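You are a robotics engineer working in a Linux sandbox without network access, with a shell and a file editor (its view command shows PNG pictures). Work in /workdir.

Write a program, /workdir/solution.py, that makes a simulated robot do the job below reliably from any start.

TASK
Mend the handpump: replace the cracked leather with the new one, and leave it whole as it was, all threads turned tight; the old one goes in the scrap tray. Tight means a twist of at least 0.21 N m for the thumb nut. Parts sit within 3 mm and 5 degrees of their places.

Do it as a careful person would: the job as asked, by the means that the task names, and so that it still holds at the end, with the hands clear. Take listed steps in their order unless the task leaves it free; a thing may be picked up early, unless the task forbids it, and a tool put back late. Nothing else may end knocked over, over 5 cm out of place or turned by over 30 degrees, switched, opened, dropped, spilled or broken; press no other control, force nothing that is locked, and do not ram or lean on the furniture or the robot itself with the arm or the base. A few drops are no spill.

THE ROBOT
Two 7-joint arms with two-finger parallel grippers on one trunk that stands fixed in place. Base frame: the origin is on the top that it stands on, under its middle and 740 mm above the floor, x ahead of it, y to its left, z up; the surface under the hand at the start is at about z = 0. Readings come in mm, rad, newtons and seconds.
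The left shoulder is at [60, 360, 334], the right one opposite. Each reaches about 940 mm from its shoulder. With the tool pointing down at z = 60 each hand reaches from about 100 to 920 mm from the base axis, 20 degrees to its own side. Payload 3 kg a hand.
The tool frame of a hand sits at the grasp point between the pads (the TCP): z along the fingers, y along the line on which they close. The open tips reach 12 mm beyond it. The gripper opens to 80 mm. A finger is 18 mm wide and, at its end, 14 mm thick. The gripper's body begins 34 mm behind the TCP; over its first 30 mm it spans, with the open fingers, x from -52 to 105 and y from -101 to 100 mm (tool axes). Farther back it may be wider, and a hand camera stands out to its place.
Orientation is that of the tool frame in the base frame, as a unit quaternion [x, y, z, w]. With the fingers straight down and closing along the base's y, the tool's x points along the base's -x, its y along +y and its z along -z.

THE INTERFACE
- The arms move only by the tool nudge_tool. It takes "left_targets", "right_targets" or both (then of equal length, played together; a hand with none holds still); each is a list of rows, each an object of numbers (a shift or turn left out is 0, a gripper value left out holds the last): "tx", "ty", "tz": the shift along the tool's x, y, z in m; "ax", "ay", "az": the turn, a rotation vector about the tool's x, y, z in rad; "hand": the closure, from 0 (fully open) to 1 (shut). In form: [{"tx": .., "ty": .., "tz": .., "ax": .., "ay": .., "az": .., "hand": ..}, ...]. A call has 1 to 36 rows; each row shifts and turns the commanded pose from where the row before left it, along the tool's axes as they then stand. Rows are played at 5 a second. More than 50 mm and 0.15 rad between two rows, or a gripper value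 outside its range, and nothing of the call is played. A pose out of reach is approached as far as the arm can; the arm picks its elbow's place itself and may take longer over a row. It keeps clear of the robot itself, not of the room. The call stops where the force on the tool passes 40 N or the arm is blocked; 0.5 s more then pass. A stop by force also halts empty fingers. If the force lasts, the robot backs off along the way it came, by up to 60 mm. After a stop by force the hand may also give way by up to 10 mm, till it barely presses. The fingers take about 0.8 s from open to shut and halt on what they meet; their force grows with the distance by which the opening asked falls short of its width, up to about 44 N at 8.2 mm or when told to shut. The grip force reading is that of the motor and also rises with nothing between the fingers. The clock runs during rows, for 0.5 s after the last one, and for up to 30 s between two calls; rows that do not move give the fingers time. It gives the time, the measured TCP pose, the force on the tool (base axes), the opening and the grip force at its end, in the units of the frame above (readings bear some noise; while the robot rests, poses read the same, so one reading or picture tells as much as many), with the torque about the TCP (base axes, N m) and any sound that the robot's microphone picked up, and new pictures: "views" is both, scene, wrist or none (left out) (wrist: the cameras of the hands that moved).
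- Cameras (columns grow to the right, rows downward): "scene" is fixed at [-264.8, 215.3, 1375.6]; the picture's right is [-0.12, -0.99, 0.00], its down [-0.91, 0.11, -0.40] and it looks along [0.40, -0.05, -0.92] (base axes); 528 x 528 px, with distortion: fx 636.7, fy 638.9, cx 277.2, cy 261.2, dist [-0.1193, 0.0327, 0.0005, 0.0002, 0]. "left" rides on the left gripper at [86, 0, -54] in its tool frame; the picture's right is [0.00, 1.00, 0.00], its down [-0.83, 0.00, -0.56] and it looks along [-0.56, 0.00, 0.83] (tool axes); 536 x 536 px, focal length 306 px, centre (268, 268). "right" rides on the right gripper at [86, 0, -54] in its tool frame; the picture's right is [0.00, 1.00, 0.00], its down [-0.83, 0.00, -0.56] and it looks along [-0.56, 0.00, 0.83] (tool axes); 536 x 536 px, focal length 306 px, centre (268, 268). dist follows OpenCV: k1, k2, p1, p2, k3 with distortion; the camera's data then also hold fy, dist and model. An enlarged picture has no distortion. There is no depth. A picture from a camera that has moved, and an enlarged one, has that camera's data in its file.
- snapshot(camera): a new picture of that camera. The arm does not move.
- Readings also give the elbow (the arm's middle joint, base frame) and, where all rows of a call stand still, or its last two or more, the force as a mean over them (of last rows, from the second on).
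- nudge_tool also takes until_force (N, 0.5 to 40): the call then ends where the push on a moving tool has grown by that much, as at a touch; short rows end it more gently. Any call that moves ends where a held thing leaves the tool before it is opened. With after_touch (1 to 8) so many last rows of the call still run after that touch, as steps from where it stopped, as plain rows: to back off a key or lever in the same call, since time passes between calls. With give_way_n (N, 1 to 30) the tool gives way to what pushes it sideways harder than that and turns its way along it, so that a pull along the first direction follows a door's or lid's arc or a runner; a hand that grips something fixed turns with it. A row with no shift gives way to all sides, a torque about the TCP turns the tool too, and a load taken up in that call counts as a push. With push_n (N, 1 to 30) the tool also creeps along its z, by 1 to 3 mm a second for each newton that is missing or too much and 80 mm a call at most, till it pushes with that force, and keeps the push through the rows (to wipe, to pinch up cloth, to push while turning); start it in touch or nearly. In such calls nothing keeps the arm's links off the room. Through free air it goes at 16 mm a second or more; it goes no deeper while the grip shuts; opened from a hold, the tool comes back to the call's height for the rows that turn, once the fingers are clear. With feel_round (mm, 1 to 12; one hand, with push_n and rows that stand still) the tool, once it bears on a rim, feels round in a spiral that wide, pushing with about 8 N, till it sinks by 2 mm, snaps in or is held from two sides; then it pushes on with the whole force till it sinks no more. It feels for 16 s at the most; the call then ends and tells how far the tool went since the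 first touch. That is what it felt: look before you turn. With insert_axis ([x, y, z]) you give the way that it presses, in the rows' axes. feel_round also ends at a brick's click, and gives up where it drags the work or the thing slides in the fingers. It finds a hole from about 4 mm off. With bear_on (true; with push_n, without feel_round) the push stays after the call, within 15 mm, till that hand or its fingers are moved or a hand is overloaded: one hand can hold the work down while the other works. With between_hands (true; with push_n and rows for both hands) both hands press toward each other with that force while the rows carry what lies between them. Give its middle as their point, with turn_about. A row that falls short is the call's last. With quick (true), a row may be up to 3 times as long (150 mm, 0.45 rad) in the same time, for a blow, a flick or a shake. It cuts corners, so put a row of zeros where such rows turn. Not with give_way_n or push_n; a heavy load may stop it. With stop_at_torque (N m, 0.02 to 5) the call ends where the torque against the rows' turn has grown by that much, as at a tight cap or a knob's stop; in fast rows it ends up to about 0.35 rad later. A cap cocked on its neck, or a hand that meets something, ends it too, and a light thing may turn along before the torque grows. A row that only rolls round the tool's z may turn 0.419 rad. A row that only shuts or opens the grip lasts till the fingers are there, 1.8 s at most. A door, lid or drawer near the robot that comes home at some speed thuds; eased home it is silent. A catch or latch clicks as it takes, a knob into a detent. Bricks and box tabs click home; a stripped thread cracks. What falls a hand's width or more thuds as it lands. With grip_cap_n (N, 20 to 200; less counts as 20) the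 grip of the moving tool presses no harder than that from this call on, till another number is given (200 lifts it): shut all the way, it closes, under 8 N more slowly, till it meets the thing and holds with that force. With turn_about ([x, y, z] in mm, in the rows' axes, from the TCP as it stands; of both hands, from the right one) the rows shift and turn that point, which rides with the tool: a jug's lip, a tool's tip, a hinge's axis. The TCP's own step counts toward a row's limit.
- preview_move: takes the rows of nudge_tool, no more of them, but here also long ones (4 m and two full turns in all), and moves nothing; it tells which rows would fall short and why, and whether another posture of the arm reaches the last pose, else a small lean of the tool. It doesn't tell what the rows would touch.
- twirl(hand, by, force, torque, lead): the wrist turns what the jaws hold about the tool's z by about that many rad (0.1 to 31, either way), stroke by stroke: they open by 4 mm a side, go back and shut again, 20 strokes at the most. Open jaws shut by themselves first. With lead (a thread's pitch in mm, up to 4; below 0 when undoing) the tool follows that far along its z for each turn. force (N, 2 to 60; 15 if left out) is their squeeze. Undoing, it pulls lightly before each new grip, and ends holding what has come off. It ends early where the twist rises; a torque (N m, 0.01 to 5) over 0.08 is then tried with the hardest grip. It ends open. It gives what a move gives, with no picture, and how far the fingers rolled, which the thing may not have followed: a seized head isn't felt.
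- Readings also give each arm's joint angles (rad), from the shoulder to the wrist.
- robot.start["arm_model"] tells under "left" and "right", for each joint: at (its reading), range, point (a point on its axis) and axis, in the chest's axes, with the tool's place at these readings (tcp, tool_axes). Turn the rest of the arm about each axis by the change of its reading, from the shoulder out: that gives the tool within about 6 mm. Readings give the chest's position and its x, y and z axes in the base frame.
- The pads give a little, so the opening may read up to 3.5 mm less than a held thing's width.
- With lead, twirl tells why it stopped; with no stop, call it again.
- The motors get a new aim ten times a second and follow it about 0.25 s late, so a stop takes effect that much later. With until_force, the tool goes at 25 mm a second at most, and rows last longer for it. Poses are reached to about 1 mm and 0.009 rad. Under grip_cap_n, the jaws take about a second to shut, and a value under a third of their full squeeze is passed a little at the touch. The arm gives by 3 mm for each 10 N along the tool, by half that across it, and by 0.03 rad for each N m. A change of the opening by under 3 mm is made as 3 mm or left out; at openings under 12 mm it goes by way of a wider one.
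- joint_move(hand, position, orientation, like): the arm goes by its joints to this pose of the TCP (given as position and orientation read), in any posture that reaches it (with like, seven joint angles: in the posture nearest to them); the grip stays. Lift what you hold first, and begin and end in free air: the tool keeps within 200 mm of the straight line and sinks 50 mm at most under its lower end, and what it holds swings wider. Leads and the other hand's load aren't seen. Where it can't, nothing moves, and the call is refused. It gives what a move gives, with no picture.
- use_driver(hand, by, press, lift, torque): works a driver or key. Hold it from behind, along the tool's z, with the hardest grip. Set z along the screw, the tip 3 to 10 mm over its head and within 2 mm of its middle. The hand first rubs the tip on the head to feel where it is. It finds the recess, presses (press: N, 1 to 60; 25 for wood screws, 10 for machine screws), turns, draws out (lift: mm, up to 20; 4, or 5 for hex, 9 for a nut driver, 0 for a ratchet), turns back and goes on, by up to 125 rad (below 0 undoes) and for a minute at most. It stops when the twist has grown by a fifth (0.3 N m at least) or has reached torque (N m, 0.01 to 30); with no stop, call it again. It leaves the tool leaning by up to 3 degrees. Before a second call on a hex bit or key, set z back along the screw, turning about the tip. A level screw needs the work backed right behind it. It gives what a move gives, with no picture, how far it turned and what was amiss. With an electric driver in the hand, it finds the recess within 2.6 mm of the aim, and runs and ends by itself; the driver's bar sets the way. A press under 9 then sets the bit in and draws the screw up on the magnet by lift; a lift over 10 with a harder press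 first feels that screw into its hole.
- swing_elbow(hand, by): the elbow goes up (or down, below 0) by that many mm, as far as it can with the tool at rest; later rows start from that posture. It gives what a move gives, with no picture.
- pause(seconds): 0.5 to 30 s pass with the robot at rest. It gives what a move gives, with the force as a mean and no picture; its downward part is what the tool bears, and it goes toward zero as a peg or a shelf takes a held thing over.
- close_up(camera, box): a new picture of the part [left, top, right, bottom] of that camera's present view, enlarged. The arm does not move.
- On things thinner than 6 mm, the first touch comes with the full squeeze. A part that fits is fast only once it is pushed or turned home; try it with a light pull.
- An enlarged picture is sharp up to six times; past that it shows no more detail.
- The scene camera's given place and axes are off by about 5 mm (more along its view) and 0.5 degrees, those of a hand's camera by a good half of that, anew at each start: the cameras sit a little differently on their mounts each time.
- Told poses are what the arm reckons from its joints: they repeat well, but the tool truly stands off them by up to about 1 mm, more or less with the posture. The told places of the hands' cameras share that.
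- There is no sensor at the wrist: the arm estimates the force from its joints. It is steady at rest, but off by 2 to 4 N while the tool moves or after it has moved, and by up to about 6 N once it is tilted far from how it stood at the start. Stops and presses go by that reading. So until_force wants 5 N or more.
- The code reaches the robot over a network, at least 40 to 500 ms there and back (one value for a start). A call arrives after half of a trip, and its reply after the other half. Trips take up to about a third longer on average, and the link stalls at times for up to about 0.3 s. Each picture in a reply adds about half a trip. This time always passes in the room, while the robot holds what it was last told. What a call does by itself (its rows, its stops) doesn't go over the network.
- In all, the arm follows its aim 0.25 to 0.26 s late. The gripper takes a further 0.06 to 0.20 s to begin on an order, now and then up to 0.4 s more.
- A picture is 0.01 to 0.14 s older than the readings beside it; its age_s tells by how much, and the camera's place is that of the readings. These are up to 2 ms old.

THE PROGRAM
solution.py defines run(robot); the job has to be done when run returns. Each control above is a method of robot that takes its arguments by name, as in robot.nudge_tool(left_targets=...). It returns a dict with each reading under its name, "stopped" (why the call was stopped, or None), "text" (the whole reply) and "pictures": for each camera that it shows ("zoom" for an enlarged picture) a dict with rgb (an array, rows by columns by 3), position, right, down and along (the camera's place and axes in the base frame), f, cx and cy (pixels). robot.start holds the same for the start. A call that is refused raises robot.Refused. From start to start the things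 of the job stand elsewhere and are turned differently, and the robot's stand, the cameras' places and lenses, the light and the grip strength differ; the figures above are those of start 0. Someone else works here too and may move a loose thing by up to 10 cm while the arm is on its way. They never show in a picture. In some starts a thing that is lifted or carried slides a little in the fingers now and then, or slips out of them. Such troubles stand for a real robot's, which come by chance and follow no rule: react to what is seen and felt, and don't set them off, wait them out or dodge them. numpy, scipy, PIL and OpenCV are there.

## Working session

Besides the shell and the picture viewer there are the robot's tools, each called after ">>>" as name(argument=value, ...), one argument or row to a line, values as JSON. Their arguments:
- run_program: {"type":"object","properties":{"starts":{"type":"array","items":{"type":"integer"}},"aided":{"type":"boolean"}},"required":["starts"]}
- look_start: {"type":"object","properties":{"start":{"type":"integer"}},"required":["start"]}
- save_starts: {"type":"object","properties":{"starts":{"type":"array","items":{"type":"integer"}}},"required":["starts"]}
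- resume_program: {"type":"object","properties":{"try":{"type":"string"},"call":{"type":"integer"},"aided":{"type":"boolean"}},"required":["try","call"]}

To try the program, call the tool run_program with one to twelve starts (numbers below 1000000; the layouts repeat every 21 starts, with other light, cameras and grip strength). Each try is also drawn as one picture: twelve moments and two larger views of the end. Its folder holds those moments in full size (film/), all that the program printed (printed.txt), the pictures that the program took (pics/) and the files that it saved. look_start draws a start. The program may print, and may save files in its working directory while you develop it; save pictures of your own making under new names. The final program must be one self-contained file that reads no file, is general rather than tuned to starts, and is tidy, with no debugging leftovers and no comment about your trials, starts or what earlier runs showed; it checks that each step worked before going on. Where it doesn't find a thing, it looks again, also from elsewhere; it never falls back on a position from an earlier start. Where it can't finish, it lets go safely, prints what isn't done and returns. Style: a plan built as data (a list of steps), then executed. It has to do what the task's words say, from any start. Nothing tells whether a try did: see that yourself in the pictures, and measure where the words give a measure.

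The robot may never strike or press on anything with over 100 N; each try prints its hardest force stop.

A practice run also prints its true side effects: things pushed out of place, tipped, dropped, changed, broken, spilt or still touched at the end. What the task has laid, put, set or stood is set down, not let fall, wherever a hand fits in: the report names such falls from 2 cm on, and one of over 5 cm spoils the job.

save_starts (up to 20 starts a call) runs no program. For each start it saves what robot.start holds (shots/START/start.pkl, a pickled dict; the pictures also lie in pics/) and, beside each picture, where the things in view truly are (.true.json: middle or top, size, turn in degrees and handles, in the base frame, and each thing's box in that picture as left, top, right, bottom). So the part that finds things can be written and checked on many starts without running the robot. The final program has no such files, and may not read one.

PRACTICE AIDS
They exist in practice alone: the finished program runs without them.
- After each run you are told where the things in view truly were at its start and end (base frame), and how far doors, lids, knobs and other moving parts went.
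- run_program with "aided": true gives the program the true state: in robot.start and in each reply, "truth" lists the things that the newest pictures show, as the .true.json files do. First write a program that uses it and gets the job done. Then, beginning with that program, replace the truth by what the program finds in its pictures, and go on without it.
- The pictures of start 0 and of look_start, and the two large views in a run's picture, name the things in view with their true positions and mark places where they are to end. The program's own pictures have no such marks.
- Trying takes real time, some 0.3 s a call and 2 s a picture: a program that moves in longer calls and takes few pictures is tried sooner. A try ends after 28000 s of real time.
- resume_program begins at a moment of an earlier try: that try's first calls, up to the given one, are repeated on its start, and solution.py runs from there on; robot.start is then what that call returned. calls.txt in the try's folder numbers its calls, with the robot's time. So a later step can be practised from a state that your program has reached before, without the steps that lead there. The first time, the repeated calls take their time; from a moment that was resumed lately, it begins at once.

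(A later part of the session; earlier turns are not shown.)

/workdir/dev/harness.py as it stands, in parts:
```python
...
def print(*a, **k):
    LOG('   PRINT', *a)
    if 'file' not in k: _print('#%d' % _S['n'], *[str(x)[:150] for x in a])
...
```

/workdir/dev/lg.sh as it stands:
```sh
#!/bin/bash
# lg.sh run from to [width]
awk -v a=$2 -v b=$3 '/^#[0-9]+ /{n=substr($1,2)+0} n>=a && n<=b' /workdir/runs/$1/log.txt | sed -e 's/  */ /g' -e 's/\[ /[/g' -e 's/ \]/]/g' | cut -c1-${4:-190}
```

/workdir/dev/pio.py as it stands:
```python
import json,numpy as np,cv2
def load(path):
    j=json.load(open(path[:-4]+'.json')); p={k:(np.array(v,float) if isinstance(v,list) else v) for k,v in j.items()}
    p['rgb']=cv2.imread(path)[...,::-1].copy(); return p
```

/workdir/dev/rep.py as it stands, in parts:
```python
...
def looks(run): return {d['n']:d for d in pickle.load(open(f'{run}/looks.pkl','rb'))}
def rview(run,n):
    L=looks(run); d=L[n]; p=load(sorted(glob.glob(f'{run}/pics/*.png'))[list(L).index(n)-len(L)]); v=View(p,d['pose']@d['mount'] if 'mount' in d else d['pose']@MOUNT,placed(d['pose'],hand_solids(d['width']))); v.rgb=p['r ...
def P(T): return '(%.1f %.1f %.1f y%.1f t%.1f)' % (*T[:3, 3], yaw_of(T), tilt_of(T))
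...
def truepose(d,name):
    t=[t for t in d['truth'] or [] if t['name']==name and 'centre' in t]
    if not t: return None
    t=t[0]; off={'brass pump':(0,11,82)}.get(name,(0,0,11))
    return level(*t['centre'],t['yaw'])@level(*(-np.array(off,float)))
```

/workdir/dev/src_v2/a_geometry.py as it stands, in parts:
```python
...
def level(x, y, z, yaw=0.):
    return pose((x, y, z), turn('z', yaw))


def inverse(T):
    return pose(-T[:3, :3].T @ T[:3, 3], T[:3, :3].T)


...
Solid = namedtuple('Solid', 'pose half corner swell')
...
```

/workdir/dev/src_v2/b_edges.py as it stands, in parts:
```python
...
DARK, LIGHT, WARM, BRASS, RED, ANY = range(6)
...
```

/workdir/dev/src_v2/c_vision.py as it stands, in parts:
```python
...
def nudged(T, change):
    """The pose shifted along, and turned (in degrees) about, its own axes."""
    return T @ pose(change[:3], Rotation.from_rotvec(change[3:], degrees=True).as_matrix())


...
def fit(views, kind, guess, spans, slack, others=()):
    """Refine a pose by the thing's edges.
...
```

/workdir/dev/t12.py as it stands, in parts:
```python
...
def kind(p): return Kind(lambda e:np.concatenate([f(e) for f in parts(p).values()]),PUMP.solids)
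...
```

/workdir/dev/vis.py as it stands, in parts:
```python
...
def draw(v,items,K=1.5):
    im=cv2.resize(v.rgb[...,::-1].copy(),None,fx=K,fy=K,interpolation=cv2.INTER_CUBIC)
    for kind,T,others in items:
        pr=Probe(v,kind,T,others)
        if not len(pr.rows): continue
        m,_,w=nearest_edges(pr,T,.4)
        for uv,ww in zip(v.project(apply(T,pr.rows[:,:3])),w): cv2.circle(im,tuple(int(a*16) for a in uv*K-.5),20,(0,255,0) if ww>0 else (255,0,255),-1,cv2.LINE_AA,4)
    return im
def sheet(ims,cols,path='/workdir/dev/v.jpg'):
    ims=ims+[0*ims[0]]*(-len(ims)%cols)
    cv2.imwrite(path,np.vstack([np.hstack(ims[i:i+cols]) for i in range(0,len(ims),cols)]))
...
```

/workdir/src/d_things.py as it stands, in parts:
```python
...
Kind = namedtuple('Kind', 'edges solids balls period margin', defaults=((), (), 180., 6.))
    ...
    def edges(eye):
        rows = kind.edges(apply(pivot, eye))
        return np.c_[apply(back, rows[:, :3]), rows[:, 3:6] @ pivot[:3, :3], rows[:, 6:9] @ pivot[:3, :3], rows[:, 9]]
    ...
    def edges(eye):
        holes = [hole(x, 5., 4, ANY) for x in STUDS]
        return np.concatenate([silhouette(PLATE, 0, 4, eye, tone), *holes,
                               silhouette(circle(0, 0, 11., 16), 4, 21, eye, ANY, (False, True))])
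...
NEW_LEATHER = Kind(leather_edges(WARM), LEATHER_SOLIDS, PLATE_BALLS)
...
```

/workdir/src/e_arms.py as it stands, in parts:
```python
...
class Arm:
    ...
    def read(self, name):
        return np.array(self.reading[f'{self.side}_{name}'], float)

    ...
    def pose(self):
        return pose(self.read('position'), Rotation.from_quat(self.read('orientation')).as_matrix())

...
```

```bash
cd /workdir && cat src/h_*.py
```

```text
# ----------------------------------------------------------------------------------------- the job

PITCH, TURNS = 1.25, 6.
TIGHT, WANTED_TWIST = .21, .33
ATTEMPTS = 5
LEEWAYS = 0., 0., 6., 6., 12., 12.


class Job(Scene):
    """The handling.  `busy` names the arm and the thing that it is at, `held` the lifted thing's pose in the tool's frame."""

    def __init__(self, robot):
        super().__init__(robot)
        self.busy = self.held = None
        self.turns, self.twists = {}, {}
        self.loose, self.dropped = set(), set()
        self.variety = 0.

    # Picking up, carrying and setting down

    def takings(self, arm, name, hold, T, leeway):
        room = self.room(arm, hold.opening, name, (), leeway)
        with_thing = self.room(arm, hold.opening, name, placed(T, THINGS[name][0].solids), leeway)
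        return room, takings(room, with_thing, hold, T, self.variety)

    def arrive(self, arm, opening, first, last, way):
        """Go to the first posture of a way, if there is a path back from its last; stay if the robot finds it in reach."""
        try:
            arm.go([opening])
            self.room(arm, opening).path(last, REST)
            self.travel(arm, first)
            arm.stance = stance_of(arm.aim, way[0][3])
            if arm.reaches(way[1:]):
                return True
        except Trouble as why:
            print(why)
        self.rest()
        return False

    def start_route(self, name, near, fars, inward=False):
        """Bring an arm to the gate of a route from `near` to one of `fars`, or back: (arm, source, goal) or None."""
        hold = THINGS[name][1]
        for leeway in LEEWAYS:
            routes = [best_route(arm, *self.takings(arm, name, hold, near, leeway), name, near, fars) for arm in self.arms]
            for _, arm, *ends in sorted(filter(None, routes), key=lambda route: route.cost):
                source, goal = ends[::-1] if inward else ends
                way = [source.gate, source.grip, source.lifted, source.over, goal.over, goal.grip, goal.gate]
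                if self.arrive(arm, hold.opening, source.posture, goal.posture, way):
                    return arm, source, goal
        return None

    def reach_for(self, arm, name, T, planned):
        """From the gate, bring the open jaws round a thing; returns its pose in the tool's frame."""
        kind = THINGS[name][0]
        found = self.examine([arm], name, T)
        if found.share < FOUND or apart(found.pose, T)[1] > 20:
            self.lost.add(name)
            raise Trouble(f'the {name} is not where it was')
        aimed = found.pose
        if not self.seated(name):
            self.at[name] = found.pose
        elif kind is not NUT or name in self.felt:
            aimed = T @ level(0, -.7 * (kind is PUMP), 0)
        grip = stance_for(aimed, inverse(tool_pose(planned)) @ T, planned[3])
        self.busy = arm, name
        arm.go([backed(grip, GATE - 15)])
        if arm.feel(grip, 12., step=5.):
            raise Trouble(f'the fingers met something on the way to the {name}')
        return inverse(arm.pose) @ aimed

    def check_grip(self, arm, name):
        if abs(arm.width - THINGS[name][1].width) > 4.5:
            self.lost.add(name)
            raise Trouble(f'the jaws do not hold the {name}')

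    def pick_up(self, arm, name, source):
        held = self.reach_for(arm, name, source.pose, source.grip)
        arm.go([0., 0.])
        self.check_grip(arm, name)
        self.held = held
        if arm.feel(raised(arm.stance, min(source.lifted[2] - arm.stance[2], 27)), 22. if name == 'pump' else 16., step=3.):
            self.loose.discard(name)
            raise Trouble(f'the {name} does not come free')
        arm.go([source.lifted], step=10.)

    def carry(self, arm, name, source, goal):
        arm.go([source.over, goal.over, goal.lifted], step=18., swing=6.)
        self.check_grip(arm, name)
        view = arm.look(apply(arm.pose @ self.held, 10 * UP), 40 if THINGS[name][0] is NUT else 200)
        self.held = self.see_held(arm, name, self.held, [view])

    def set_down(self, arm, name, goal):
        target = stance_for(goal.pose, self.held, goal.grip[3])
        arm.go([raised(target, 33)], step=10.)
        if arm.lower(target, 8.) > 6:
            arm.go([raised(target, 45)], step=10.)
            raise Trouble(f'the {name} did not come to rest')
        self.check_grip(arm, name)
        self.laid(name, pose((arm.pose @ self.held - goal.pose)[:3, 3] * [1, 1, 0]) @ goal.pose)

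    def thread_on(self, arm, name, goal):
        """Lower the held thing over the studs."""
        clear = STUD_TOP - SEATS[name][2, 3]
        rests = THREAD * (THINGS[name][0] is NUT)

        def over_seat(height, aside=(0, 0)):
            return shifted(stance_for(pose(height * UP) @ self.seat(name), self.held, goal.grip[3]),
                           turn('z', goal.grip[3]) @ [*aside, 0])
        for aside in ((0, 0), (0, 0), (1.3, 0), (-1.3, 0), (0, 1.3), (0, -1.3), (2.4, 0), (-2.4, 0)):
            arm.go([over_seat(clear + 5)], step=8.)
            self.check_grip(arm, name)
            self.held = self.sight_over_studs(arm, name, self.held)
            arm.go([over_seat(clear + 4, aside)] * 2, step=5.)
            height = rests + arm.lower(over_seat(rests, aside))
            if height < rests + 3:
                self.check_grip(arm, name)
                return self.laid(name, self.rests_on_studs(name))
            arm.go([raised(arm.stance, clear + 5 - height)], step=4.)
        arm.go([goal.lifted], step=10.)
        raise Trouble(f'the {name} does not go over the studs')

    def laid(self, name, T):
        self.at[name], self.held = T, None
        self.dropped.discard(name)

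    def let_go(self):
        (arm, name), self.busy, self.held = self.busy, None, None
        opening = max(THINGS[name][1].opening, arm.width + 8)
        arm.go([opening, opening])
        arm.move([backed(arm.stance, GATE)], step=15.)

    def set_aside(self, arm, name):
        """Put a lifted thing down: back on the studs if it has not left them, else on a free spot."""
        kind, hold = THINGS[name]
        T = arm.pose @ self.held
        if self.on_studs(name, T):
            arm.lower(stance_for(pose((0, 0, SEATS[name][2, 3] - T[2, 3])) @ T, self.held, arm.stance[3]))
            return self.laid(name, self.rests_on_studs(name))
        taken = [(0., (*stance_of(inverse(self.held))[3:], 0), arm.joints, arm.joints)]
        route = best_route(arm, self.room(arm, hold.opening, name), taken, name, pose(-hold.rise * UP) @ T,
                           free_spots(kind, self.screens(name), T))
        if not route:
            raise Trouble(f'there is no way to a free spot for the {name}')
        arm.stance = stance_of(arm.aim, route.near.grip[3])
        self.carry(arm, name, route.near, route.far)
        self.set_down(arm, name, route.far)

    def make_safe(self):
        """After a trouble: set down what is lifted, note what has fallen, and draw the hand back."""
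        if not self.busy:
            return
        arm, name = self.busy
        for _ in range(2):
            try:
                if self.held is not None and arm.width > 4:
                    self.set_aside(arm, name)
            except Trouble as why:
                print(why)
        if self.held is not None:
            if arm.width > 4:
                arm.move([raised(arm.stance, -arm.stance[2])], step=4., until_force=10.)
                arm.forget_aim()
            self.at[name] = level(*arm.pose[:2, 3], 0, yaw_of(arm.pose @ self.held))
            self.lost.add(name)
            self.dropped.add(name)
        self.let_go()

    # The nuts

    def reach_nut(self, name):
        """Bring a hand round a nut on its stud: the arm, its stance over the seat, and half its stroke."""
        self.rest()
        for leeway in LEEWAYS:
            options = [(*option, arm) for arm in self.arms for option in self.takings(arm, name, NUT_TURNING, self.seat(name), leeway)[1][:1]]
            for _, grip, posture, _, arm in sorted(options, key=lambda option: option[0]):
                s, half = grip_stance(self.seat(name), NUT_TURNING, grip), grip[2]
                way = [backed(s, GATE), s] + [raised(swung(s, k * half), h) for k, h in ((-1, 0), (1, 0), (1, 11), (-1, 11))]
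                if self.arrive(arm, NUT_TURNING.opening, posture, posture, way):
                    self.reach_for(arm, name, self.at[name], raised(s, self.at[name][2, 3] - NUT_SEAT))
                    return arm, self.feel_centre(arm, name, half), half
        raise Trouble(f'neither arm has a way to turn the {name}')

    def feel_centre(self, arm, name, half):
        """Grip a nut on its stud from two sides; each grip draws the hand to the nut's middle."""
        s, lines = arm.stance, []
        for angle in (half, -half):
            arm.go([NUT_HOLD.opening, swung(s, angle), swung(s, angle), 0., 0.])
            self.check_grip(arm, name)
            lines.append([*arm.pose[:2, 1], arm.pose[:2, 1] @ arm.pose[:2, 3]])
        lines = np.array(lines)
        s = np.r_[np.linalg.solve(lines[:, :2], lines[:, 2]), NUT_SEAT + NUT_HOLD.height, s[3:]]
        self.note_stud(name, s)
        return s

    def on_thread(self, name, s, angle, press=0.):
        """The stance at an angle from s, at the height to which the nut has been turned."""
        return raised(swung(s, angle), np.clip(PITCH * self.turns[name], 0, THREAD) - press)

    def comes_up(self, arm, way):
        """Follow a way that ends gripping a nut, and pull lightly; tells whether the nut came along."""
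        pulled = raised(way[-1], 3.)
        arm.go([*way, pulled, pulled, pulled], swing=8.5)
        return arm.pose[2, 3] > way[-1][2] + 1.6

    def undo(self, name):
        """Turn a nut till it is off its thread, and leave it on the stud."""
        arm, s, half = self.reach_nut(name)
        self.turns.setdefault(name, 0.)
        way = [self.on_thread(name, s, -half)]
        while self.turns[name] < 2 * TURNS:
            self.turns[name] += half / 180
            end = self.on_thread(name, s, half)
            free = self.comes_up(arm, way + [0., end])
            self.check_grip(arm, name)
            self.at[name] = pose((end[2] - s[2]) * UP) @ self.seat(name)
            if free:
                self.turns[name], self.at[name] = TURNS, self.rests_on_studs(name)
                self.loose.add(name)
                arm.go([end, NUT_HOLD.opening, self.on_thread(name, s, 0.)])
                return self.let_go()
            way = [end, NUT_HOLD.opening] + [self.on_thread(name, s, -half)] * 2
        raise Trouble(f'the {name} does not come off')

    def stroke_torques(self, arm, name, s, half):
        """Make a tightening stroke in short turns, and read the torque after each."""
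        for angle in np.linspace(half, -half, 7)[1:]:
            arm.go([self.on_thread(name, s, angle, .4)] * 3)
            yield arm.read('wrist_torque')[2]

    def tighten(self, name):
        """Start a nut's thread, run it down, and turn it till the twist has twice been seen to be enough."""
        if not self.seated(name):
            self.put_on(name)
        arm, s, half = self.reach_nut(name)

        def regrip(*more):
            arm.go([NUT_HOLD.opening] + [self.on_thread(name, s, half)] * 2 + list(more), swing=8.5)
            self.turns[name] -= half / 180
            self.check_grip(arm, name)
        for _ in range(int(270 / half)):
            regrip(0., self.on_thread(name, s, half, 1.5), self.on_thread(name, s, -half, 1.8))
            end = self.on_thread(name, s, -half)
            loose = self.comes_up(arm, [end])
            arm.go([end])
            if not loose:
                break
            self.turns[name] = TURNS
        else:
            raise Trouble(f'the thread of the {name} does not catch')
        while self.turns[name] > 1:
            regrip(0., self.on_thread(name, s, -half, .7))
        self.at[name] = self.seat(name)
        arm.go([NUT_HOLD.opening] + [self.on_thread(name, s, half)] * 2, swing=8.5)
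        idle, twists = list(self.stroke_torques(arm, name, s, half)), [0., 0.]
        while self.turns[name] > -3 and twists[-2] < WANTED_TWIST:
            regrip(0.)
            for torque, tare in zip(self.stroke_torques(arm, name, s, half), idle):
                twists = sorted(twists + [torque - tare])
                if twists[-2] >= WANTED_TWIST:
                    break
        arm.go([NUT_HOLD.opening, s])
        self.twists[name], self.turns[name] = twists[-2], 0.
        self.let_go()

    # The steps

    def find_things(self, *names):
        self.rest()
        for arm in self.arms:
            arm.calibrate()
        if 'base' not in self.at:
            self.survey(['handpump'])
            views, found = [arm.look() for arm in self.arms], self.at.pop('handpump')
            self.at['base'] = max((self.fit_level(views, 'handpump', found @ level(0, 0, 0, yaw)) for yaw in (0, 180)), key=merit).pose
            for name in ('pump', 'cracked leather', 'right nut', 'left nut'):
                self.at[name] = self.seat(name)
        self.survey(names)

    def move_thing(self, name, fars):
        """Carry a thing to one of several poses on the bench or in the tray."""
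        arm, source, goal = self.start_route(name, self.at[name], fars) or self.no_way(name)
        self.pick_up(arm, name, source)
        self.carry(arm, name, source, goal)
        self.set_down(arm, name, goal)
        self.let_go()

    def no_way(self, name):
        raise Trouble(f'neither arm has a way to carry the {name}')

    def lay_aside(self, name):
        if THINGS[name][0] is NUT and self.seated(name) and name not in self.loose:
            self.undo(name)
        self.survey()
        self.move_thing(name, free_spots(THINGS[name][0], self.screens(), self.at[name]))

    def scrap(self, name):
        self.survey()
        self.move_thing(name, [(self.at['tray'] @ level(0, 0, TRAY_FLOOR, yaw), 0.) for yaw in (0, 180)])

    def put_on(self, name):
        """Put a thing over the studs; if no arm can do that from where it lies, lay it in the open first."""
        kind = THINGS[name][0]

        def start():
            self.survey()
            fars = [(self.at[name] @ level(0, 0, 0, yaw), 0.) for yaw in (range(0, 360, 10) if kind is NUT else [0])]
            return self.start_route(name, self.rests_on_studs(name), fars, inward=True)
        started = start()
        if not started:
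            self.move_thing(name, free_spots(kind, self.screens(), self.at['base'] @ level(0, 160, 0)))
        arm, source, goal = started or start() or self.no_way(name)
        self.pick_up(arm, name, source)
        self.carry(arm, name, source, goal)
        self.thread_on(arm, name, goal)
        self.let_go()

    # The checks

    def are_found(self, *names):
        return all(name in self.at and name not in self.lost for name in names)

    def is_undone(self, name):
        return name in self.loose

    def is_aside(self, name):
        return name not in self.lost and self.at[name][2, 3] < 45

    def is_in_tray(self, name):
        x, y, z = (inverse(self.at['tray']) @ self.at[name])[:3, 3]
        return name not in self.lost | self.dropped and abs(x) < 40 and abs(y) < 30 and z < 10

    def is_seated(self, name):
        if self.seated(name):
            found = self.examine(self.arms, name, self.seat(name))
            distance, angle = apart(found.pose, self.seat(name))
            if found.count > 14 and found.share > .4 and (distance > 6 or angle > 10):
                self.lost.add(name)
        return self.seated(name)

    def is_tight(self, name):
        return self.twists.get(name, 0.) > TIGHT and self.is_seated(name)

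    def perform(self, step):
        """Try a step till its check holds."""
        for attempt in range(ATTEMPTS + 1):
            self.variety = 1.5 * attempt
            try:
                if attempt:
                    self.make_safe()
                    self.survey()
                if step.check(self, *step.things):
                    return True
                if attempt < ATTEMPTS:
                    step.action(self, *step.things)
            except Trouble as why:
                print(f'{step.title}: {why}')
        return False


Step = namedtuple('Step', 'title action check things')
PLAN = [
    Step('find the things', Job.find_things, Job.are_found, ['tray', 'new leather', 'leaflet']),
    Step('undo the right nut', Job.undo, Job.is_undone, ['right nut']),
    Step('lay the right nut aside', Job.lay_aside, Job.is_aside, ['right nut']),
    Step('undo the left nut', Job.undo, Job.is_undone, ['left nut']),
    Step('lay the left nut aside', Job.lay_aside, Job.is_aside, ['left nut']),
    Step('lift off the pump', Job.lay_aside, Job.is_aside, ['pump']),
    Step('put the cracked leather in the scrap tray', Job.scrap, Job.is_in_tray, ['cracked leather']),
    Step('lay the new leather on the base', Job.put_on, Job.is_seated, ['new leather']),
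    Step('put the pump back', Job.put_on, Job.is_seated, ['pump']),
    Step('put the left nut on', Job.put_on, Job.is_seated, ['left nut']),
    Step('turn the left nut tight', Job.tighten, Job.is_tight, ['left nut']),
    Step('put the right nut on', Job.put_on, Job.is_seated, ['right nut']),
    Step('turn the right nut tight', Job.tighten, Job.is_tight, ['right nut']),
]


def run(robot):
    job = Job(robot)
    for number, step in enumerate(PLAN):
        if not job.perform(step):
            print('Not done:', '; '.join(later.title for later in PLAN[number:]))
            return
    print('Done. Twist in N m:', ', '.join(f'{name} {twist:.2f}' for name, twist in job.twists.items()))
```

```bash
cd /workdir && cat dev/rep.py dev/vis.py; ls dev dev/keep dev/keep/023 runs | tr '\n' ' '; ls runs/023_start18 | tr '\n' ' ' | cut -c1-600; ls runs/023_start18/pics | wc -l; df -h /workdir | tail -1
```

```text
exec(open('/workdir/dev/vis.py').read())
for f in sorted(glob.glob('/workdir/src/[e-z]_*.py')): exec(compile(open(f).read(),f,'exec'))
def looks(run): return {d['n']:d for d in pickle.load(open(f'{run}/looks.pkl','rb'))}
def rview(run,n):
    L=looks(run); d=L[n]; p=load(sorted(glob.glob(f'{run}/pics/*.png'))[list(L).index(n)-len(L)]); v=View(p,d['pose']@d['mount'] if 'mount' in d else d['pose']@MOUNT,placed(d['pose'],hand_solids(d['width']))); v.rgb=p['rgb']; v.d=d; return v
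def P(T): return '(%.1f %.1f %.1f y%.1f t%.1f)' % (*T[:3, 3], yaw_of(T), tilt_of(T))
def others(at,*but): return MAST+[s for n,T in at.items() if n not in but for s in placed(T,THINGS[n][0].solids)]
def groups(v,parts,T,others,win=.6):
    "mean outward miss (mm) per edge group; parts: name -> f(eye) rows"
    out={}
    for k,f in parts.items():
        pr=Probe(v,Kind(f),T,others)
        if not len(pr.rows): continue
        m,_,w=nearest_edges(pr,T,win); ok=w>0
        out[k]=(m/pr.pixels)[ok],len(m)
    return out
def showgroups(gs):
    for k in sorted({k for g in gs for k in g}):
        m=np.concatenate([g[k][0] for g in gs if k in g]); n=sum(g[k][1] for g in gs if k in g)
        if len(m): print('  %-14s found %3d/%3d median %.2f iqr %.2f'%(k,len(m),n,np.median(m),np.subtract(*np.percentile(m,[75,25]))))
        else: print('  %-14s none of %d'%(k,n))
def truepose(d,name):
    t=[t for t in d['truth'] or [] if t['name']==name and 'centre' in t]
    if not t: return None
    t=t[0]; off={'brass pump':(0,11,82)}.get(name,(0,0,11))
    return level(*t['centre'],t['yaw'])@level(*(-np.array(off,float)))
import sys,pickle,glob,time; sys.path.insert(0,'/workdir/dev')
for f in sorted(glob.glob('/workdir/src/[a-d]_*.py')): exec(compile(open(f).read(),f,'exec'))
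from pio import load
from ortho import truth
np.set_printoptions(precision=2,suppress=True,linewidth=200)
def layout(i):
    th=truth(i); x,y,_=th['brass pump']['centre']; x-=11
    extra={1:(185,143,-94),9:(289,223,-69),19:(228,203,-57)}
    f=lambda t:level(*t['centre'][:2],0,t['yaw'])
    tray=f(th['scrap tray']) if 'scrap tray' in th else level(*extra[i%21][:2],0,extra[i%21][2])
    return dict(base=level(x,y,0,-90),tray=tray,new=f(th['new leather']),leaflet=f(th['pump leaflet']))
def mount(i,side):
    s=pickle.load(open(f'/workdir/shots/{i}/start.pkl','rb'))
    T=pose(s[side+'_position'],Rotation.from_quat(s[side+'_orientation']).as_matrix()); v=View(s['pictures'][side])
    f=fit([v],Kind(finger_edges(80)),T,[9,9,9,0,0,0],[3,3,3,.3,.3,.3])
    return inverse(f.pose@inverse(T)@v.camera)@v.camera@np.eye(4) if 0 else inverse(v.camera)@T@inverse(f.pose)@v.camera, inverse(v.camera)@T
def view(path,mt,w=80):
    p=load(path); v0=View(p); v=View(p,mt[0],placed(v0.camera@mt[1],hand_solids(w))); v.rgb=p['rgb']; return v
def draw(v,items,K=1.5):
    im=cv2.resize(v.rgb[...,::-1].copy(),None,fx=K,fy=K,interpolation=cv2.INTER_CUBIC)
    for kind,T,others in items:
        pr=Probe(v,kind,T,others)
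        if not len(pr.rows): continue
        m,_,w=nearest_edges(pr,T,.4)
        for uv,ww in zip(v.project(apply(T,pr.rows[:,:3])),w): cv2.circle(im,tuple(int(a*16) for a in uv*K-.5),20,(0,255,0) if ww>0 else (255,0,255),-1,cv2.LINE_AA,4)
    return im
def sheet(ims,cols,path='/workdir/dev/v.jpg'):
    ims=ims+[0*ims[0]]*(-len(ims)%cols)
    cv2.imwrite(path,np.vstack([np.hstack(ims[i:i+cols]) for i in range(0,len(ims),cols)]))
def diff(A,B,period=360):
    return np.r_[(A[:3,3]-B[:3,3]),(yaw_of(A)-yaw_of(B)+period/2)%period-period/2]
dev: a.txt build.py dims.py ed.py exp1.py exp2.py exp3.py exp4.py exp5.py exp6.py exp7.py f.sh fingercal.py geo.py harness.py keep kin.py lg.sh lib0.py m0.png m1.png m2.png m3.png mont.py ortho.py ov.py pio.py prev1.pkl prev2.pkl reach.py rep.py src_v1 src_v2 summ.py t1.py t10.py t11.py t12.py t13.py t14.py t15.py t16.py t17.py t18.py t19.py t2.py t20.py t21.py t3.py t4.py t5.py t5a.txt t5b.txt t6.py t7.py t8.py t9.py v.jpg vis.py x1.py x2.py x3.py x4.py x5.py x6.py  dev/keep: 008_start1 008_start13 008_start15 008_start16 008_start17 008_start18 008_start19 008_start2 008_start3 008_start5 008_start6 008_start9 009_start4 014_start0 014_start1 014_start2 014_start3 014_start4 014_start9 023 r11  dev/keep/023: 023_start0 023_start1 023_start13 023_start15 023_start16 023_start17 023_start18 023_start19 023_start2 023_start5 023_start6 023_start9  runs: 003_start14 003_start16 004_start14 005_start0 006_start0 007_start0 008_start1 008_start13 008_start15 008_start16 008_start17 008_start18 008_start19 008_start2 008_start3 008_start5 008_start6 008_start9 009_start4 010_start0 010_start1 010_start4 011_start0 011_start1 011_start4 011_start9 012_start0 013_start1 014_start0 014_start1 014_start2 014_start3 014_start4 014_start9 015_start9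 016_start1 017_start1 018_start1 019_start1 020_start9 021_start4 022_start4 023_start0 023_start1 023_start13 023_start15 023_start16 023_start17 023_start18 023_start19 023_start2 023_start5 023_start6 023_start9 024_start0 024_start2 024_start4 024_start9 calls.txt film film.png log.txt looks.pkl pics printed.txt solution.py state_0_0.pkl state_1_29.pkl state_2_74.pkl state_3_100.pkl state_4_148.pkl state_5_175.pkl state_6_205.pkl state_7_228.pkl state_7_237.pkl state_7_246.pkl state_7_332.pkl state_7_351.pkl state_7_359.pkl state_7_445.pkl 
300
/dev/vda        252G  4.0G   78G   5% /
```

```bash
cd /workdir && dev/lg.sh 023_start18 250 275 230; cat dev/x6.py
```

```text
#250 joint l t687.3 r0 [362.9 185.5 332.4 124.31 -26.41] F[-0.1 -1.4 -0.8] Tz0.01 w43.7 g0 
#251 joint l t688.9 r0 [294.9 23.3 182.2 54.9 -26.19] F[2. -1.1 -0.6] Tz0.24 w43.7 g0 
#252 joint l t690.4 r0 [255.8 -139.9 113.6 32.25 -3.05] F[0.3 -2.1 0.1] Tz0.12 w43.7 g0 
#253 joint l t691.9 r0 [213.8 -287.2 84.6 21.45 21.79] F[0.2 -0.3 -0.7] Tz0.09 w43.7 g0 
#254 previ l tNone ['every row is in reach']
 > arrive left 44.0 [0.64 0.86 0.71 1.77 -0.21 0.68 -1.45] [-0.91 0.47 1.8 2.76 -0.18 0.67 -1.85] . -> True [0.1s]
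 > start_route new leather (185.7 30.2 70.0 y-89.7 t0.0) . -> left End[190.15 -296.49 19.2 21.72 22.] End[185.73 30.18 89.2 10.3 22.] [10.4s]
#255 close l tNone 
 fit fit_level 1 (188.2 -297.6 -0.0 y-78.5 t0.0) share 0.95 n 94 moved [0.72 -2.17 -0.] err [0.08 0.06 0.01 0.01 0.01 0.09]
 > examine . new leather (190.2 -296.5 -0.0 y-78.3 t0.0) -> (188.2 -297.6 -0.0 y-78.5 t0.0) share 0.95 n 94 [0.1s]
#256 nudge l t693.1 r1 [206.7 -290.2 69.9 21.62 21.96] e[-0.66 -0.13 -0.34] lag0.10 F[0.9 -1.3 -0.8] Tz0.03 w43.7 g0 
#257 nudge l t696.0 r11 [188.4 -298. 19.7 21.62 21.96] e[0.21 -0.37 0.46] lag0.10 F[0.4 -0.9 -0.1] Tz-0.01 w43.7 g0 
 > reach_for left new leather (190.2 -296.5 -0.0 y-78.3 t0.0) [190.15 -296.49 19.2 21.72 22.] -> (7.3 -0.4 18.3 y99.4 t158.0) [0.1s]
#258 nudge l t697.4 r2 [188.5 -297.9 19.7 21.47 21.81] e[0.31 -0.27 0.46] lag-0.05 F[0.7 -0.9 -0.2] Tz-0.01 w18.9 g38 
#259 nudge l t699.8 r9 [188. -297.5 46. 21.58 21.81] e[-0.19 0.13 -0.21] lag0.06 F[-0.6 -1.4 -3.2] Tz0.18 w18.9 g38 
#260 nudge l t700.7 r1 [190. -296.8 51.5 21.47 21.92] e[-0.14 -0.26 -0.72] lag-0.25 F[0.8 -1.5 -2.8] Tz0.04 w18.9 g38 
#261 nudge l t706.2 r24 [185.9 29.8 131.2 10.17 21.88] e[0.19 -0.39 -0.04] lag-0.13 F[-0.6 -2. -2.5] Tz0.04 w18.3 g38 
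#262 close l tNone new lea[187 30 112] y-89 t0 
 fit see_held 1 (192.8 31.2 126.4 y10.5 t1.7) share 0.47 n 39 moved [7.13 -0.23 -4.28] err [0.26 0.48 0.14 0.28 0.49 0.63]
 > see_held left new leather (7.3 -0.4 18.3 y99.4 t158.0) . -> (15.0 -0.2 19.8 y99.3 t159.8) abs (192.3 31.1 107.2 y-89.7 t1.7) [0.1s]
#263 nudge l t707.5 r2 [178.8 29. 124. 10.27 20.36] e[0.1 0.28 0.25] lag0.08 F[-0.4 -2.4 -0.5] Tz0.18 w18.3 g38 
#264 snaps l tNone new lea[180 29 105] y-89 t2 
#265 close r tNone 
 fit sight_over_studs 1 (186.2 30.1 0.6 y-90.2 t0.0) share 0.88 n 44 moved [0.09 0.5 0.6] err [0.08 0.08 0.14 0.01 0.01 0.07]
 fit sight_over_studs 1 (185.5 33.0 -0.0 y-89.8 t0.0) share 0.60 n 49 moved [-2.84 -0.23 -0.04] err [0.19 0.11 0.28 0.01 0.01 0.08]
 fit see_held 2 (185.9 31.2 119.2 y7.6 t4.4) share 0.40 n 48 moved [0.17 0.66 -0.18] err [0.21 0.17 0.15 0.14 0.41 0.23]
 > see_held left new leather (15.0 -0.2 19.8 y99.3 t159.8) . -> (15.0 -0.2 19.8 y99.3 t159.8) abs (185.8 30.4 100.2 y-89.6 t0.3) [0.1s]
#266 nudge l t709.2 r2 [179.1 28.7 123.9 10.15 20.37] e[0.43 -0.01 1.1] lag-0.03 F[-1.8 -2. 3.7] Tz0.12 w18.3 g38 
#267 nudge l t710.3 r17 [179.3 28.7 123.9 10.25 20.35] e[0.57 -0.02 35.11] lag0.06 F[-0.6 -2.5 0.2] Tz0.12 w18.3 g38 ['stopped in row 2 (left hand): the force on the tool changed by as much as was asked; the commanded pose now li'
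#268 nudge l t711.5 r18 [179.3 28.6 123.8 10.24 20.47] e[0.67 -0.15 35.05] lag0.07 F[-0.7 -2.2 -0.4] Tz0.06 w18.3 g38 ['stopped in row 3 (left hand): the force on the tool changed by as much as was asked; the commanded pose now li
#269 nudge l t712.4 r1 [179.3 28.5 123.8 10.24 20.47] e[0.63 -0.26 0.] lag0.07 F[-0.4 -2.3 -1.1] Tz0.06 w18.3 g38 
#270 nudge l t713.2 r1 [179.4 28.4 124. 10.24 20.47] e[0.73 -0.36 0.2] lag0.07 F[-0.6 -1.8 0.2] Tz0.05 w18.3 g38 
#271 snaps l tNone new lea[181 29 105] y-89 t2 
#272 close r tNone 
 fit sight_over_studs 1 (186.0 30.0 0.9 y-90.2 t0.0) share 0.82 n 41 moved [0.21 0.31 0.85] err [0.08 0.08 0.12 0.01 0.01 0.06]
 fit sight_over_studs 1 (185.5 33.0 -0.0 y-89.8 t0.0) share 0.60 n 48 moved [-2.85 -0.24 -0.03] err [0.19 0.11 0.29 0.01 0.01 0.08]
 fit see_held 2 (185.0 31.1 119.0 y8.5 t3.9) share 0.36 n 43 moved [-1.2 1.41 -0.36] err [0.25 0.18 0.17 0.17 0.5 0.25]
 > see_held left new leather (15.0 -0.2 19.8 y99.3 t159.8) . -> (15.0 -0.2 19.8 y99.3 t159.8) abs (186.3 29.8 100.2 y-89.6 t0.3) [0.1s]
#273 nudge l t714.8 r2 [179.5 28.3 124. 10.24 20.47] e[0.8 -0.47 1.28] lag0.07 F[-1.4 -0.8 4.1] Tz0.06 w18.3 g38 
#274 nudge l t715.9 r17 [179.4 28.5 124. 10.22 20.46] e[0.74 -0.26 35.25] lag0.05 F[-0.2 -2.2 -0.6] Tz0.05 w18.3 g38 ['stopped in row 2 (left hand): the force on the tool changed by as much as was asked; the commanded pose now li'
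#275 nudge l t717.1 r18 [179.3 28.3 123.9 10.24 20.47] e[0.61 -0.46 35.18] lag0.07 F[-0.4 -1.2 -0.1] Tz0.09 w18.3 g38 ['stopped in row 3 (left hand): the force on the tool changed by as much as was asked; the commanded pose now li

import pickle
def run(robot):
    sc=Scene(robot); sc.rest(); rng=np.random.default_rng(int(robot.start['left_position'][0]*10)); out=[]
    things=Solids([BENCH,block((600,-2000,0),(1500,2000,2000)),WALLS[1],block((60,-200,0),(320,200,240)),block((-40,-400,0),(600,500,100)),block((270,-2000,0),(2000,120,270))])
    for arm in sc.arms:
        c=arm.chain; o=sc.other(arm)
        room=Room(c,MAST+foot_fence(o.chain.points[0,1],0)+placed(np.eye(4),o.chain.solids(o.joints),13.),80.,rng,0.)
        def tg(Q):
            T,C=c.shape(Q); return np.minimum((things.distance(riding(T,room.hand))-room.hand[:,3]).min(1),(things.distance(C[:,3:])-c.radii[3:]).min(1))
        for it in range(70):
            q=arm.joints; Q=np.clip(q+rng.normal(0,.4,(1500,7))+.15*(REST-q),c.low+.07,c.high-.07)
            g=room.gap(Q); ok=np.flatnonzero((g>2)&(tg(Q)>25))
            lim=np.minimum(Q-c.low,c.high-Q).min(1)
            want=ok[(g[ok]<45)&(lim[ok]>.55)] if it%3 else ok[lim[ok]<.35]
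            for i in list(want)+list(ok):
                L=np.linspace(q,Q[i],30)
                if room.gap(L)[3:].min()>1 and tg(L)[3:].min()>20: break
            else: continue
            T=c.shape(Q[i])[0][0]; t0=robot.pause(seconds=.5)['time']
            try:
                r=robot.joint_move(hand=arm.side,position=T[:3,3].tolist(),like=Q[i].tolist(),orientation=Rotation.from_matrix(T[:3,:3]).as_quat().tolist()); arm.reading=r
                out.append(dict(side=arm.side,a=q,b=Q[i],got=arm.joints,dt=r['time']-t0,why=r['stopped'],qo=o.joints))
            except robot.Refused as e: out.append(dict(side=arm.side,a=q,b=Q[i],got=None,dt=0,why=str(e),qo=o.joints))
            pickle.dump((out,{k:robot.start[k] for k in ('arm_model','chest position')}),open('jm.pkl','wb'))
        try: arm.travel(Room(c,[BENCH,*WALLS,*MAST,block((60,-200,0),(320,200,240)),block((270,-2000,0),(2000,120,270))]+o.chain.solids(o.joints),80.,rng,0.).path(arm.joints,REST))
        except Trouble: break
```

```bash
cd /workdir && cat > dev/t22.py <<'E'
exec(open('/workdir/dev/rep.py').read())
run='runs/023_start18'
ims=[]
for n in (255,262,264,265):
    v=rview(run,n); d=v.d
    print(n,[ (t['name'],t.get('centre'),t.get('size'),t.get('yaw'),t.get('tilt')) for t in d['truth'] if 'leather' in t['name']])
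    ims.append(cv2.resize(v.rgb[...,::-1].copy(),(700,700),interpolation=cv2.INTER_CUBIC))
sheet(ims,2)
E
OMP_NUM_THREADS=1 python3 dev/t22.py
```

```text
255 [('new leather', [189.0, -297.0, 11.0], [155.0, 60.0, 22.0], -78.0, 0), ('cracked leather', [365.0, 204.0, 15.0], [155.0, 60.0, 22.0], -92.0, 0)]
262 [('new leather', [187.0, 30.0, 112.0], [155.0, 60.0, 22.0], -89.0, 0), ('cracked leather', [365.0, 204.0, 15.0], [155.0, 60.0, 22.0], -92.0, 0)]
264 [('new leather', [180.0, 29.0, 105.0], [155.0, 60.0, 22.0], -89.0, 2), ('cracked leather', [365.0, 204.0, 15.0], [155.0, 60.0, 22.0], -92.0, 0)]
265 [('new leather', [180.0, 29.0, 105.0], [155.0, 60.0, 22.0], -89.0, 2), ('cracked leather', [365.0, 204.0, 15.0], [155.0, 60.0, 22.0], -92.0, 0)]
```

View /workdir/dev/v.jpg

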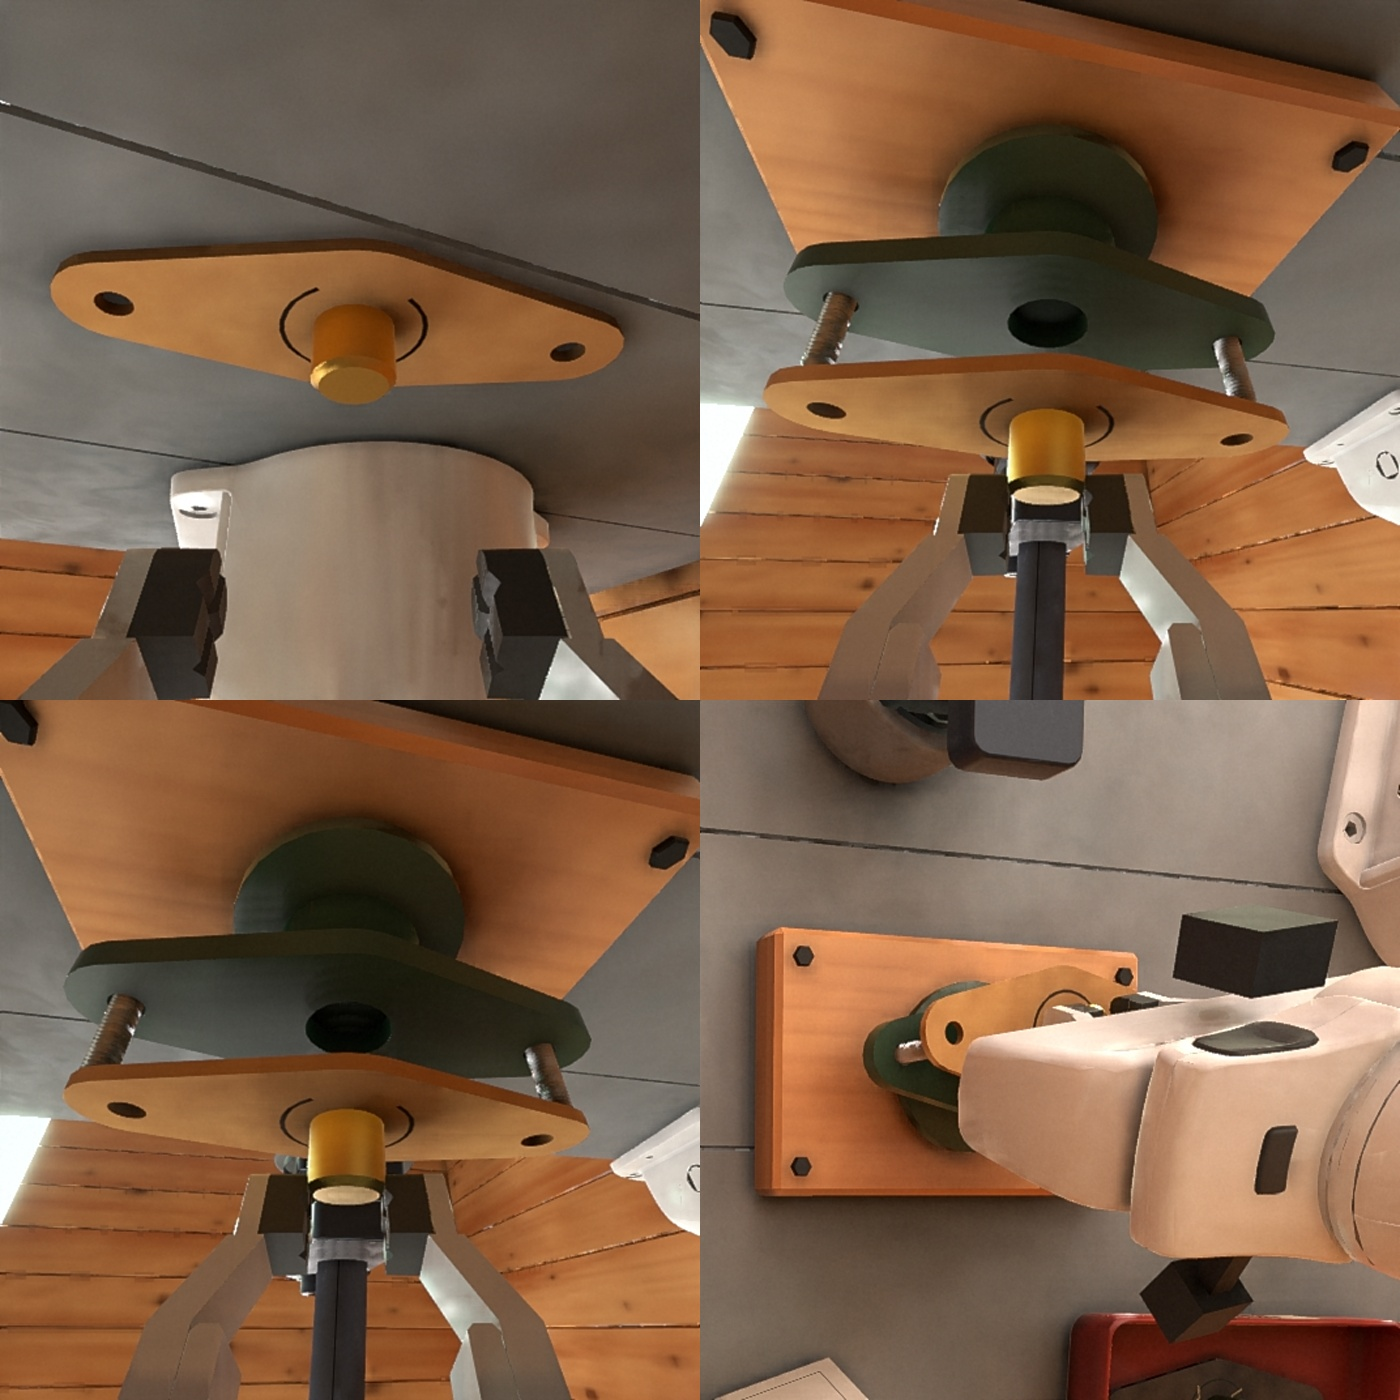

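```bash
cd /workdir && cat > dev/t22.py <<'E'
exec(open('/workdir/dev/rep.py').read())
def scaled(kind,k):
    def e(eye):
        r=kind.edges(eye/k).copy(); r[:,:3]*=k; r[:,9]=ANY; return r
    return Kind(e,[Solid(pose(s.pose[:3,3]*k,s.pose[:3,:3]),s.half*k,s.corner*k,0) for s in kind.solids])
for run in ('runs/023_start18','runs/023_start2','runs/023_start5'):
  L=looks(run); last=None
  for n,d in L.items():
    t=[t for t in d['truth'] or [] if t['name']=='new leather' and 'centre' in t]
    if not t: continue
    t=t[0]; key=(tuple(t['centre']),d['side'])
    if key==last: continue
    last=key
    v=rview(run,n); T=level(*t['centre'],t['yaw'])
    if np.linalg.norm(v.eye-T[:3,3])>250: continue
    res=[]
    for k in (.85,.88,.91,.94,.97,1,1.03):
        f=fit([v],scaled(NEW_LEATHER,k),T@level(0,0,-11*k),(1.5,1.5,1.5,0,0,1),(.5,.5,.5,1,1,.5))
        res.append('%2d'%f.count)
    print(run[-7:],n,d['side'],t['centre'],t['tilt'],'w%.1f'%d['width'],*res)
E
OMP_NUM_THREADS=1 python3 dev/t22.py
```

```text
start18 37 left [173.0, -226.0, 11.0] 0 w40.0  0  0  0  0  0  0  0
start18 83 left [173.0, -226.0, 11.0] 0 w40.0  0  0  0  0  0  0  0
start18 237 left [189.0, -297.0, 11.0] 0 w43.7 22 25 23 41 58 58 52
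start18 255 left [189.0, -297.0, 11.0] 0 w43.7 34 55 61 66 91 95 81
start18 262 left [187.0, 30.0, 112.0] 0 w18.3 66 64 79 63 46 52 52
start18 264 left [180.0, 29.0, 105.0] 2 w18.3 68 81 81 66 46 48 40
start18 271 left [181.0, 29.0, 105.0] 2 w18.3 64 80 77 63 41 52 36
start18 278 left [181.0, 29.0, 105.0] 2 w18.3 64 79 79 62 52 50 36
start18 285 left [180.0, 29.0, 105.0] 2 w18.3 66 79 77 63 48 38 34
start18 292 left [180.0, 29.0, 105.0] 3 w18.3 59 78 79 65 47 44 36
start18 299 left [180.0, 29.0, 105.0] 4 w18.3 56 80 79 68 47 46 39
start18 306 left [180.0, 29.0, 105.0] 4 w18.3 61 81 82 63 50 42 40
start18 313 left [181.0, 28.0, 105.0] 5 w18.3 54 75 78 65 43 42 35
start18 321 left [273.0, -330.0, 35.0] 7 w18.3 55 81 77 46 43 39 32
start18 369 left [267.0, -325.0, 11.0] 0 w44.4 34 33 51 59 83 100 79
start18 376 left [186.0, 30.0, 123.0] 0 w18.8 19 29 43 47 44 30 17
start18 378 left [186.0, 27.0, 114.0] 2 w18.8 26 28 41 46 45 34 22
start18 385 left [186.0, 27.0, 115.0] 0 w18.8 24 30 31 47 44 21 18
start18 392 left [186.0, 27.0, 115.0] 0 w18.6 20 27 42 46 45 22 18
start18 399 left [185.0, 27.0, 113.0] 0 w18.6 19 23 35 48 50 29 24
start18 406 left [186.0, 27.0, 113.0] 0 w18.6 26 28 34 46 49 25 22
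start18 413 left [186.0, 27.0, 113.0] 0 w18.6 18 28 34 45 49 26 23
start18 420 left [186.0, 27.0, 114.0] 0 w18.6 26 28 39 44 43 40 22
start18 427 left [185.0, 26.0, 112.0] 0 w18.9 30 28 44 46 52 28 21
start18 435 left [270.0, -331.0, 46.0] 7 w18.9 14 14 13 16 11 18 14
start18 456 left [269.0, -333.0, 11.0] 0 w44.0 18 38 37 54 92 95 90
start18 463 left [185.0, 30.0, 123.0] 0 w18.8 27 28 25 39 33 40 19
start18 465 left [184.0, 26.0, 115.0] 0 w18.8 25 25 37 46 37 27 17
start18 472 left [184.0, 24.0, 117.0] 0 w18.8 26 25 36 45 35 25 17
start18 479 left [184.0, 24.0, 117.0] 0 w18.8 27 21 32 44 36 27 17
start18 486 left [185.0, 23.0, 117.0] 0 w18.8 27 28 48 46 38 26 13
start18 493 left [186.0, 21.0, 117.0] 0 w18.8 23 25 30 42 42 28 29
start18 500 left [185.0, 20.0, 117.0] 0 w18.8 24 27 28 41 35 30 24
start18 507 left [186.0, 20.0, 117.0] 0 w18.8 23 25 30 42 41 31 26
start18 514 left [186.0, 20.0, 118.0] 0 w18.8 24 27 30 43 38 32 30
start18 522 left [271.0, -332.0, 45.0] 0 w18.8 25 32 29 43 39 31 20
_start2 40 left [111.0, -181.0, 11.0] 0 w40.0  0  0  0  0  0  0  0
_start2 86 left [111.0, -181.0, 11.0] 0 w40.0  0  0  0  0  0  0  0
_start2 242 left [111.0, -181.0, 11.0] 0 w43.6 18 48 52 63 98 101 82
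_start2 249 left [186.0, -20.0, 119.0] 0 w18.4 40 43 52 48 55 52 40
_start2 251 left [187.0, -18.0, 113.0] 1 w18.4 36 34 50 43 54 46 40
_start2 439 left [187.0, -20.0, 81.0] 0 w40.0 29 25 28 22 29 19 28
_start5 39 left [-2.0, -198.0, 11.0] 0 w40.0  0  0  0  0  0  0  0
_start5 88 left [-2.0, -198.0, 11.0] 0 w40.0  0  0  0  0  0  0  0
```

```bash
cd /workdir && cat > dev/t23.py <<'E'
exec(open('/workdir/dev/rep.py').read())
def anyk(kind):
    def e(eye):
        r=kind.edges(eye).copy(); r[:,9]=ANY; return r
    return Kind(e,kind.solids)
K=anyk(NEW_LEATHER); rng=np.random.default_rng(0); ims=[]
for run,n in (('18',262),('18',376),('18',378),('18',463),('2',249),('2',251)):
    run='runs/023_start'+run
    v=rview(run,n); d=v.d; T=truepose(d,'new leather'); best=None
    for it in range(40):
        G=nudged(T,rng.normal(0,1,6)*[1,7,4,3,1,1])
        f=fit([v],K,G,(0,0,0,0,0,0),(5,5,5,5,5,5)); f=fit([v],K,f.pose,(0,0,0,0,0,0),(5,5,5,5,5,5))
        if best is None or f.count>best.count: best=f
    D=inverse(T)@best.pose
    print(run,n,P(T),'fit',P(best.pose),best.count,'%.2f'%best.share,D[:3,3],Rotation.from_matrix(D[:3,:3]).as_rotvec(degrees=True),'TCP',d['pose'][:3,3])
    im=draw(v,[(K,T,[])],1.3); ims.append(im)
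sheet(ims,3)
E
OMP_NUM_THREADS=1 python3 dev/t23.py
```

```text
runs/023_start18 262 (187.0 30.0 101.0 y-89.0 t0.0) fit (177.4 28.3 97.5 y-90.8 t2.3) 72 0.77 [ 1.54 -9.63 -3.53] [-2.33  0.23 -1.79] TCP [185.9  29.8 131.2]
runs/023_start18 376 (186.0 30.0 112.0 y-89.0 t0.0) fit (181.1 29.2 102.9 y-86.7 t6.9) 37 0.52 [ 0.7  -4.87 -9.09] [ 6.58 -2.13  2.42] TCP [185.5  30.9 131. ]
runs/023_start18 378 (186.0 27.0 103.0 y-88.0 t0.0) fit (187.2 28.9 108.7 y-89.0 t11.4) 43 0.68 [-1.88  1.31  5.74] [10.74  3.94 -1.38] TCP [185.4  27.9 122.7]
runs/023_start18 463 (185.0 30.0 112.0 y-90.0 t0.0) fit (183.5 31.8 107.5 y-89.1 t2.9) 41 0.65 [-1.8  -1.47 -4.49] [ 2.74 -0.83  0.97] TCP [185.6  30.4 130.4]
runs/023_start2 249 (186.0 -20.0 108.0 y-91.0 t0.0) fit (189.0 -19.9 110.1 y-91.5 t2.2) 47 0.63 [-0.19  3.    2.07] [-1.91  1.   -0.47] TCP [185.4 -20.4 131.2]
runs/023_start2 251 (187.0 -18.0 102.0 y-90.0 t0.0) fit (188.2 -17.9 103.3 y-90.8 t5.0) 53 0.68 [-0.05  1.19  1.32] [ 4.91  1.19 -0.84] TCP [186.1 -18.2 125.5]
```

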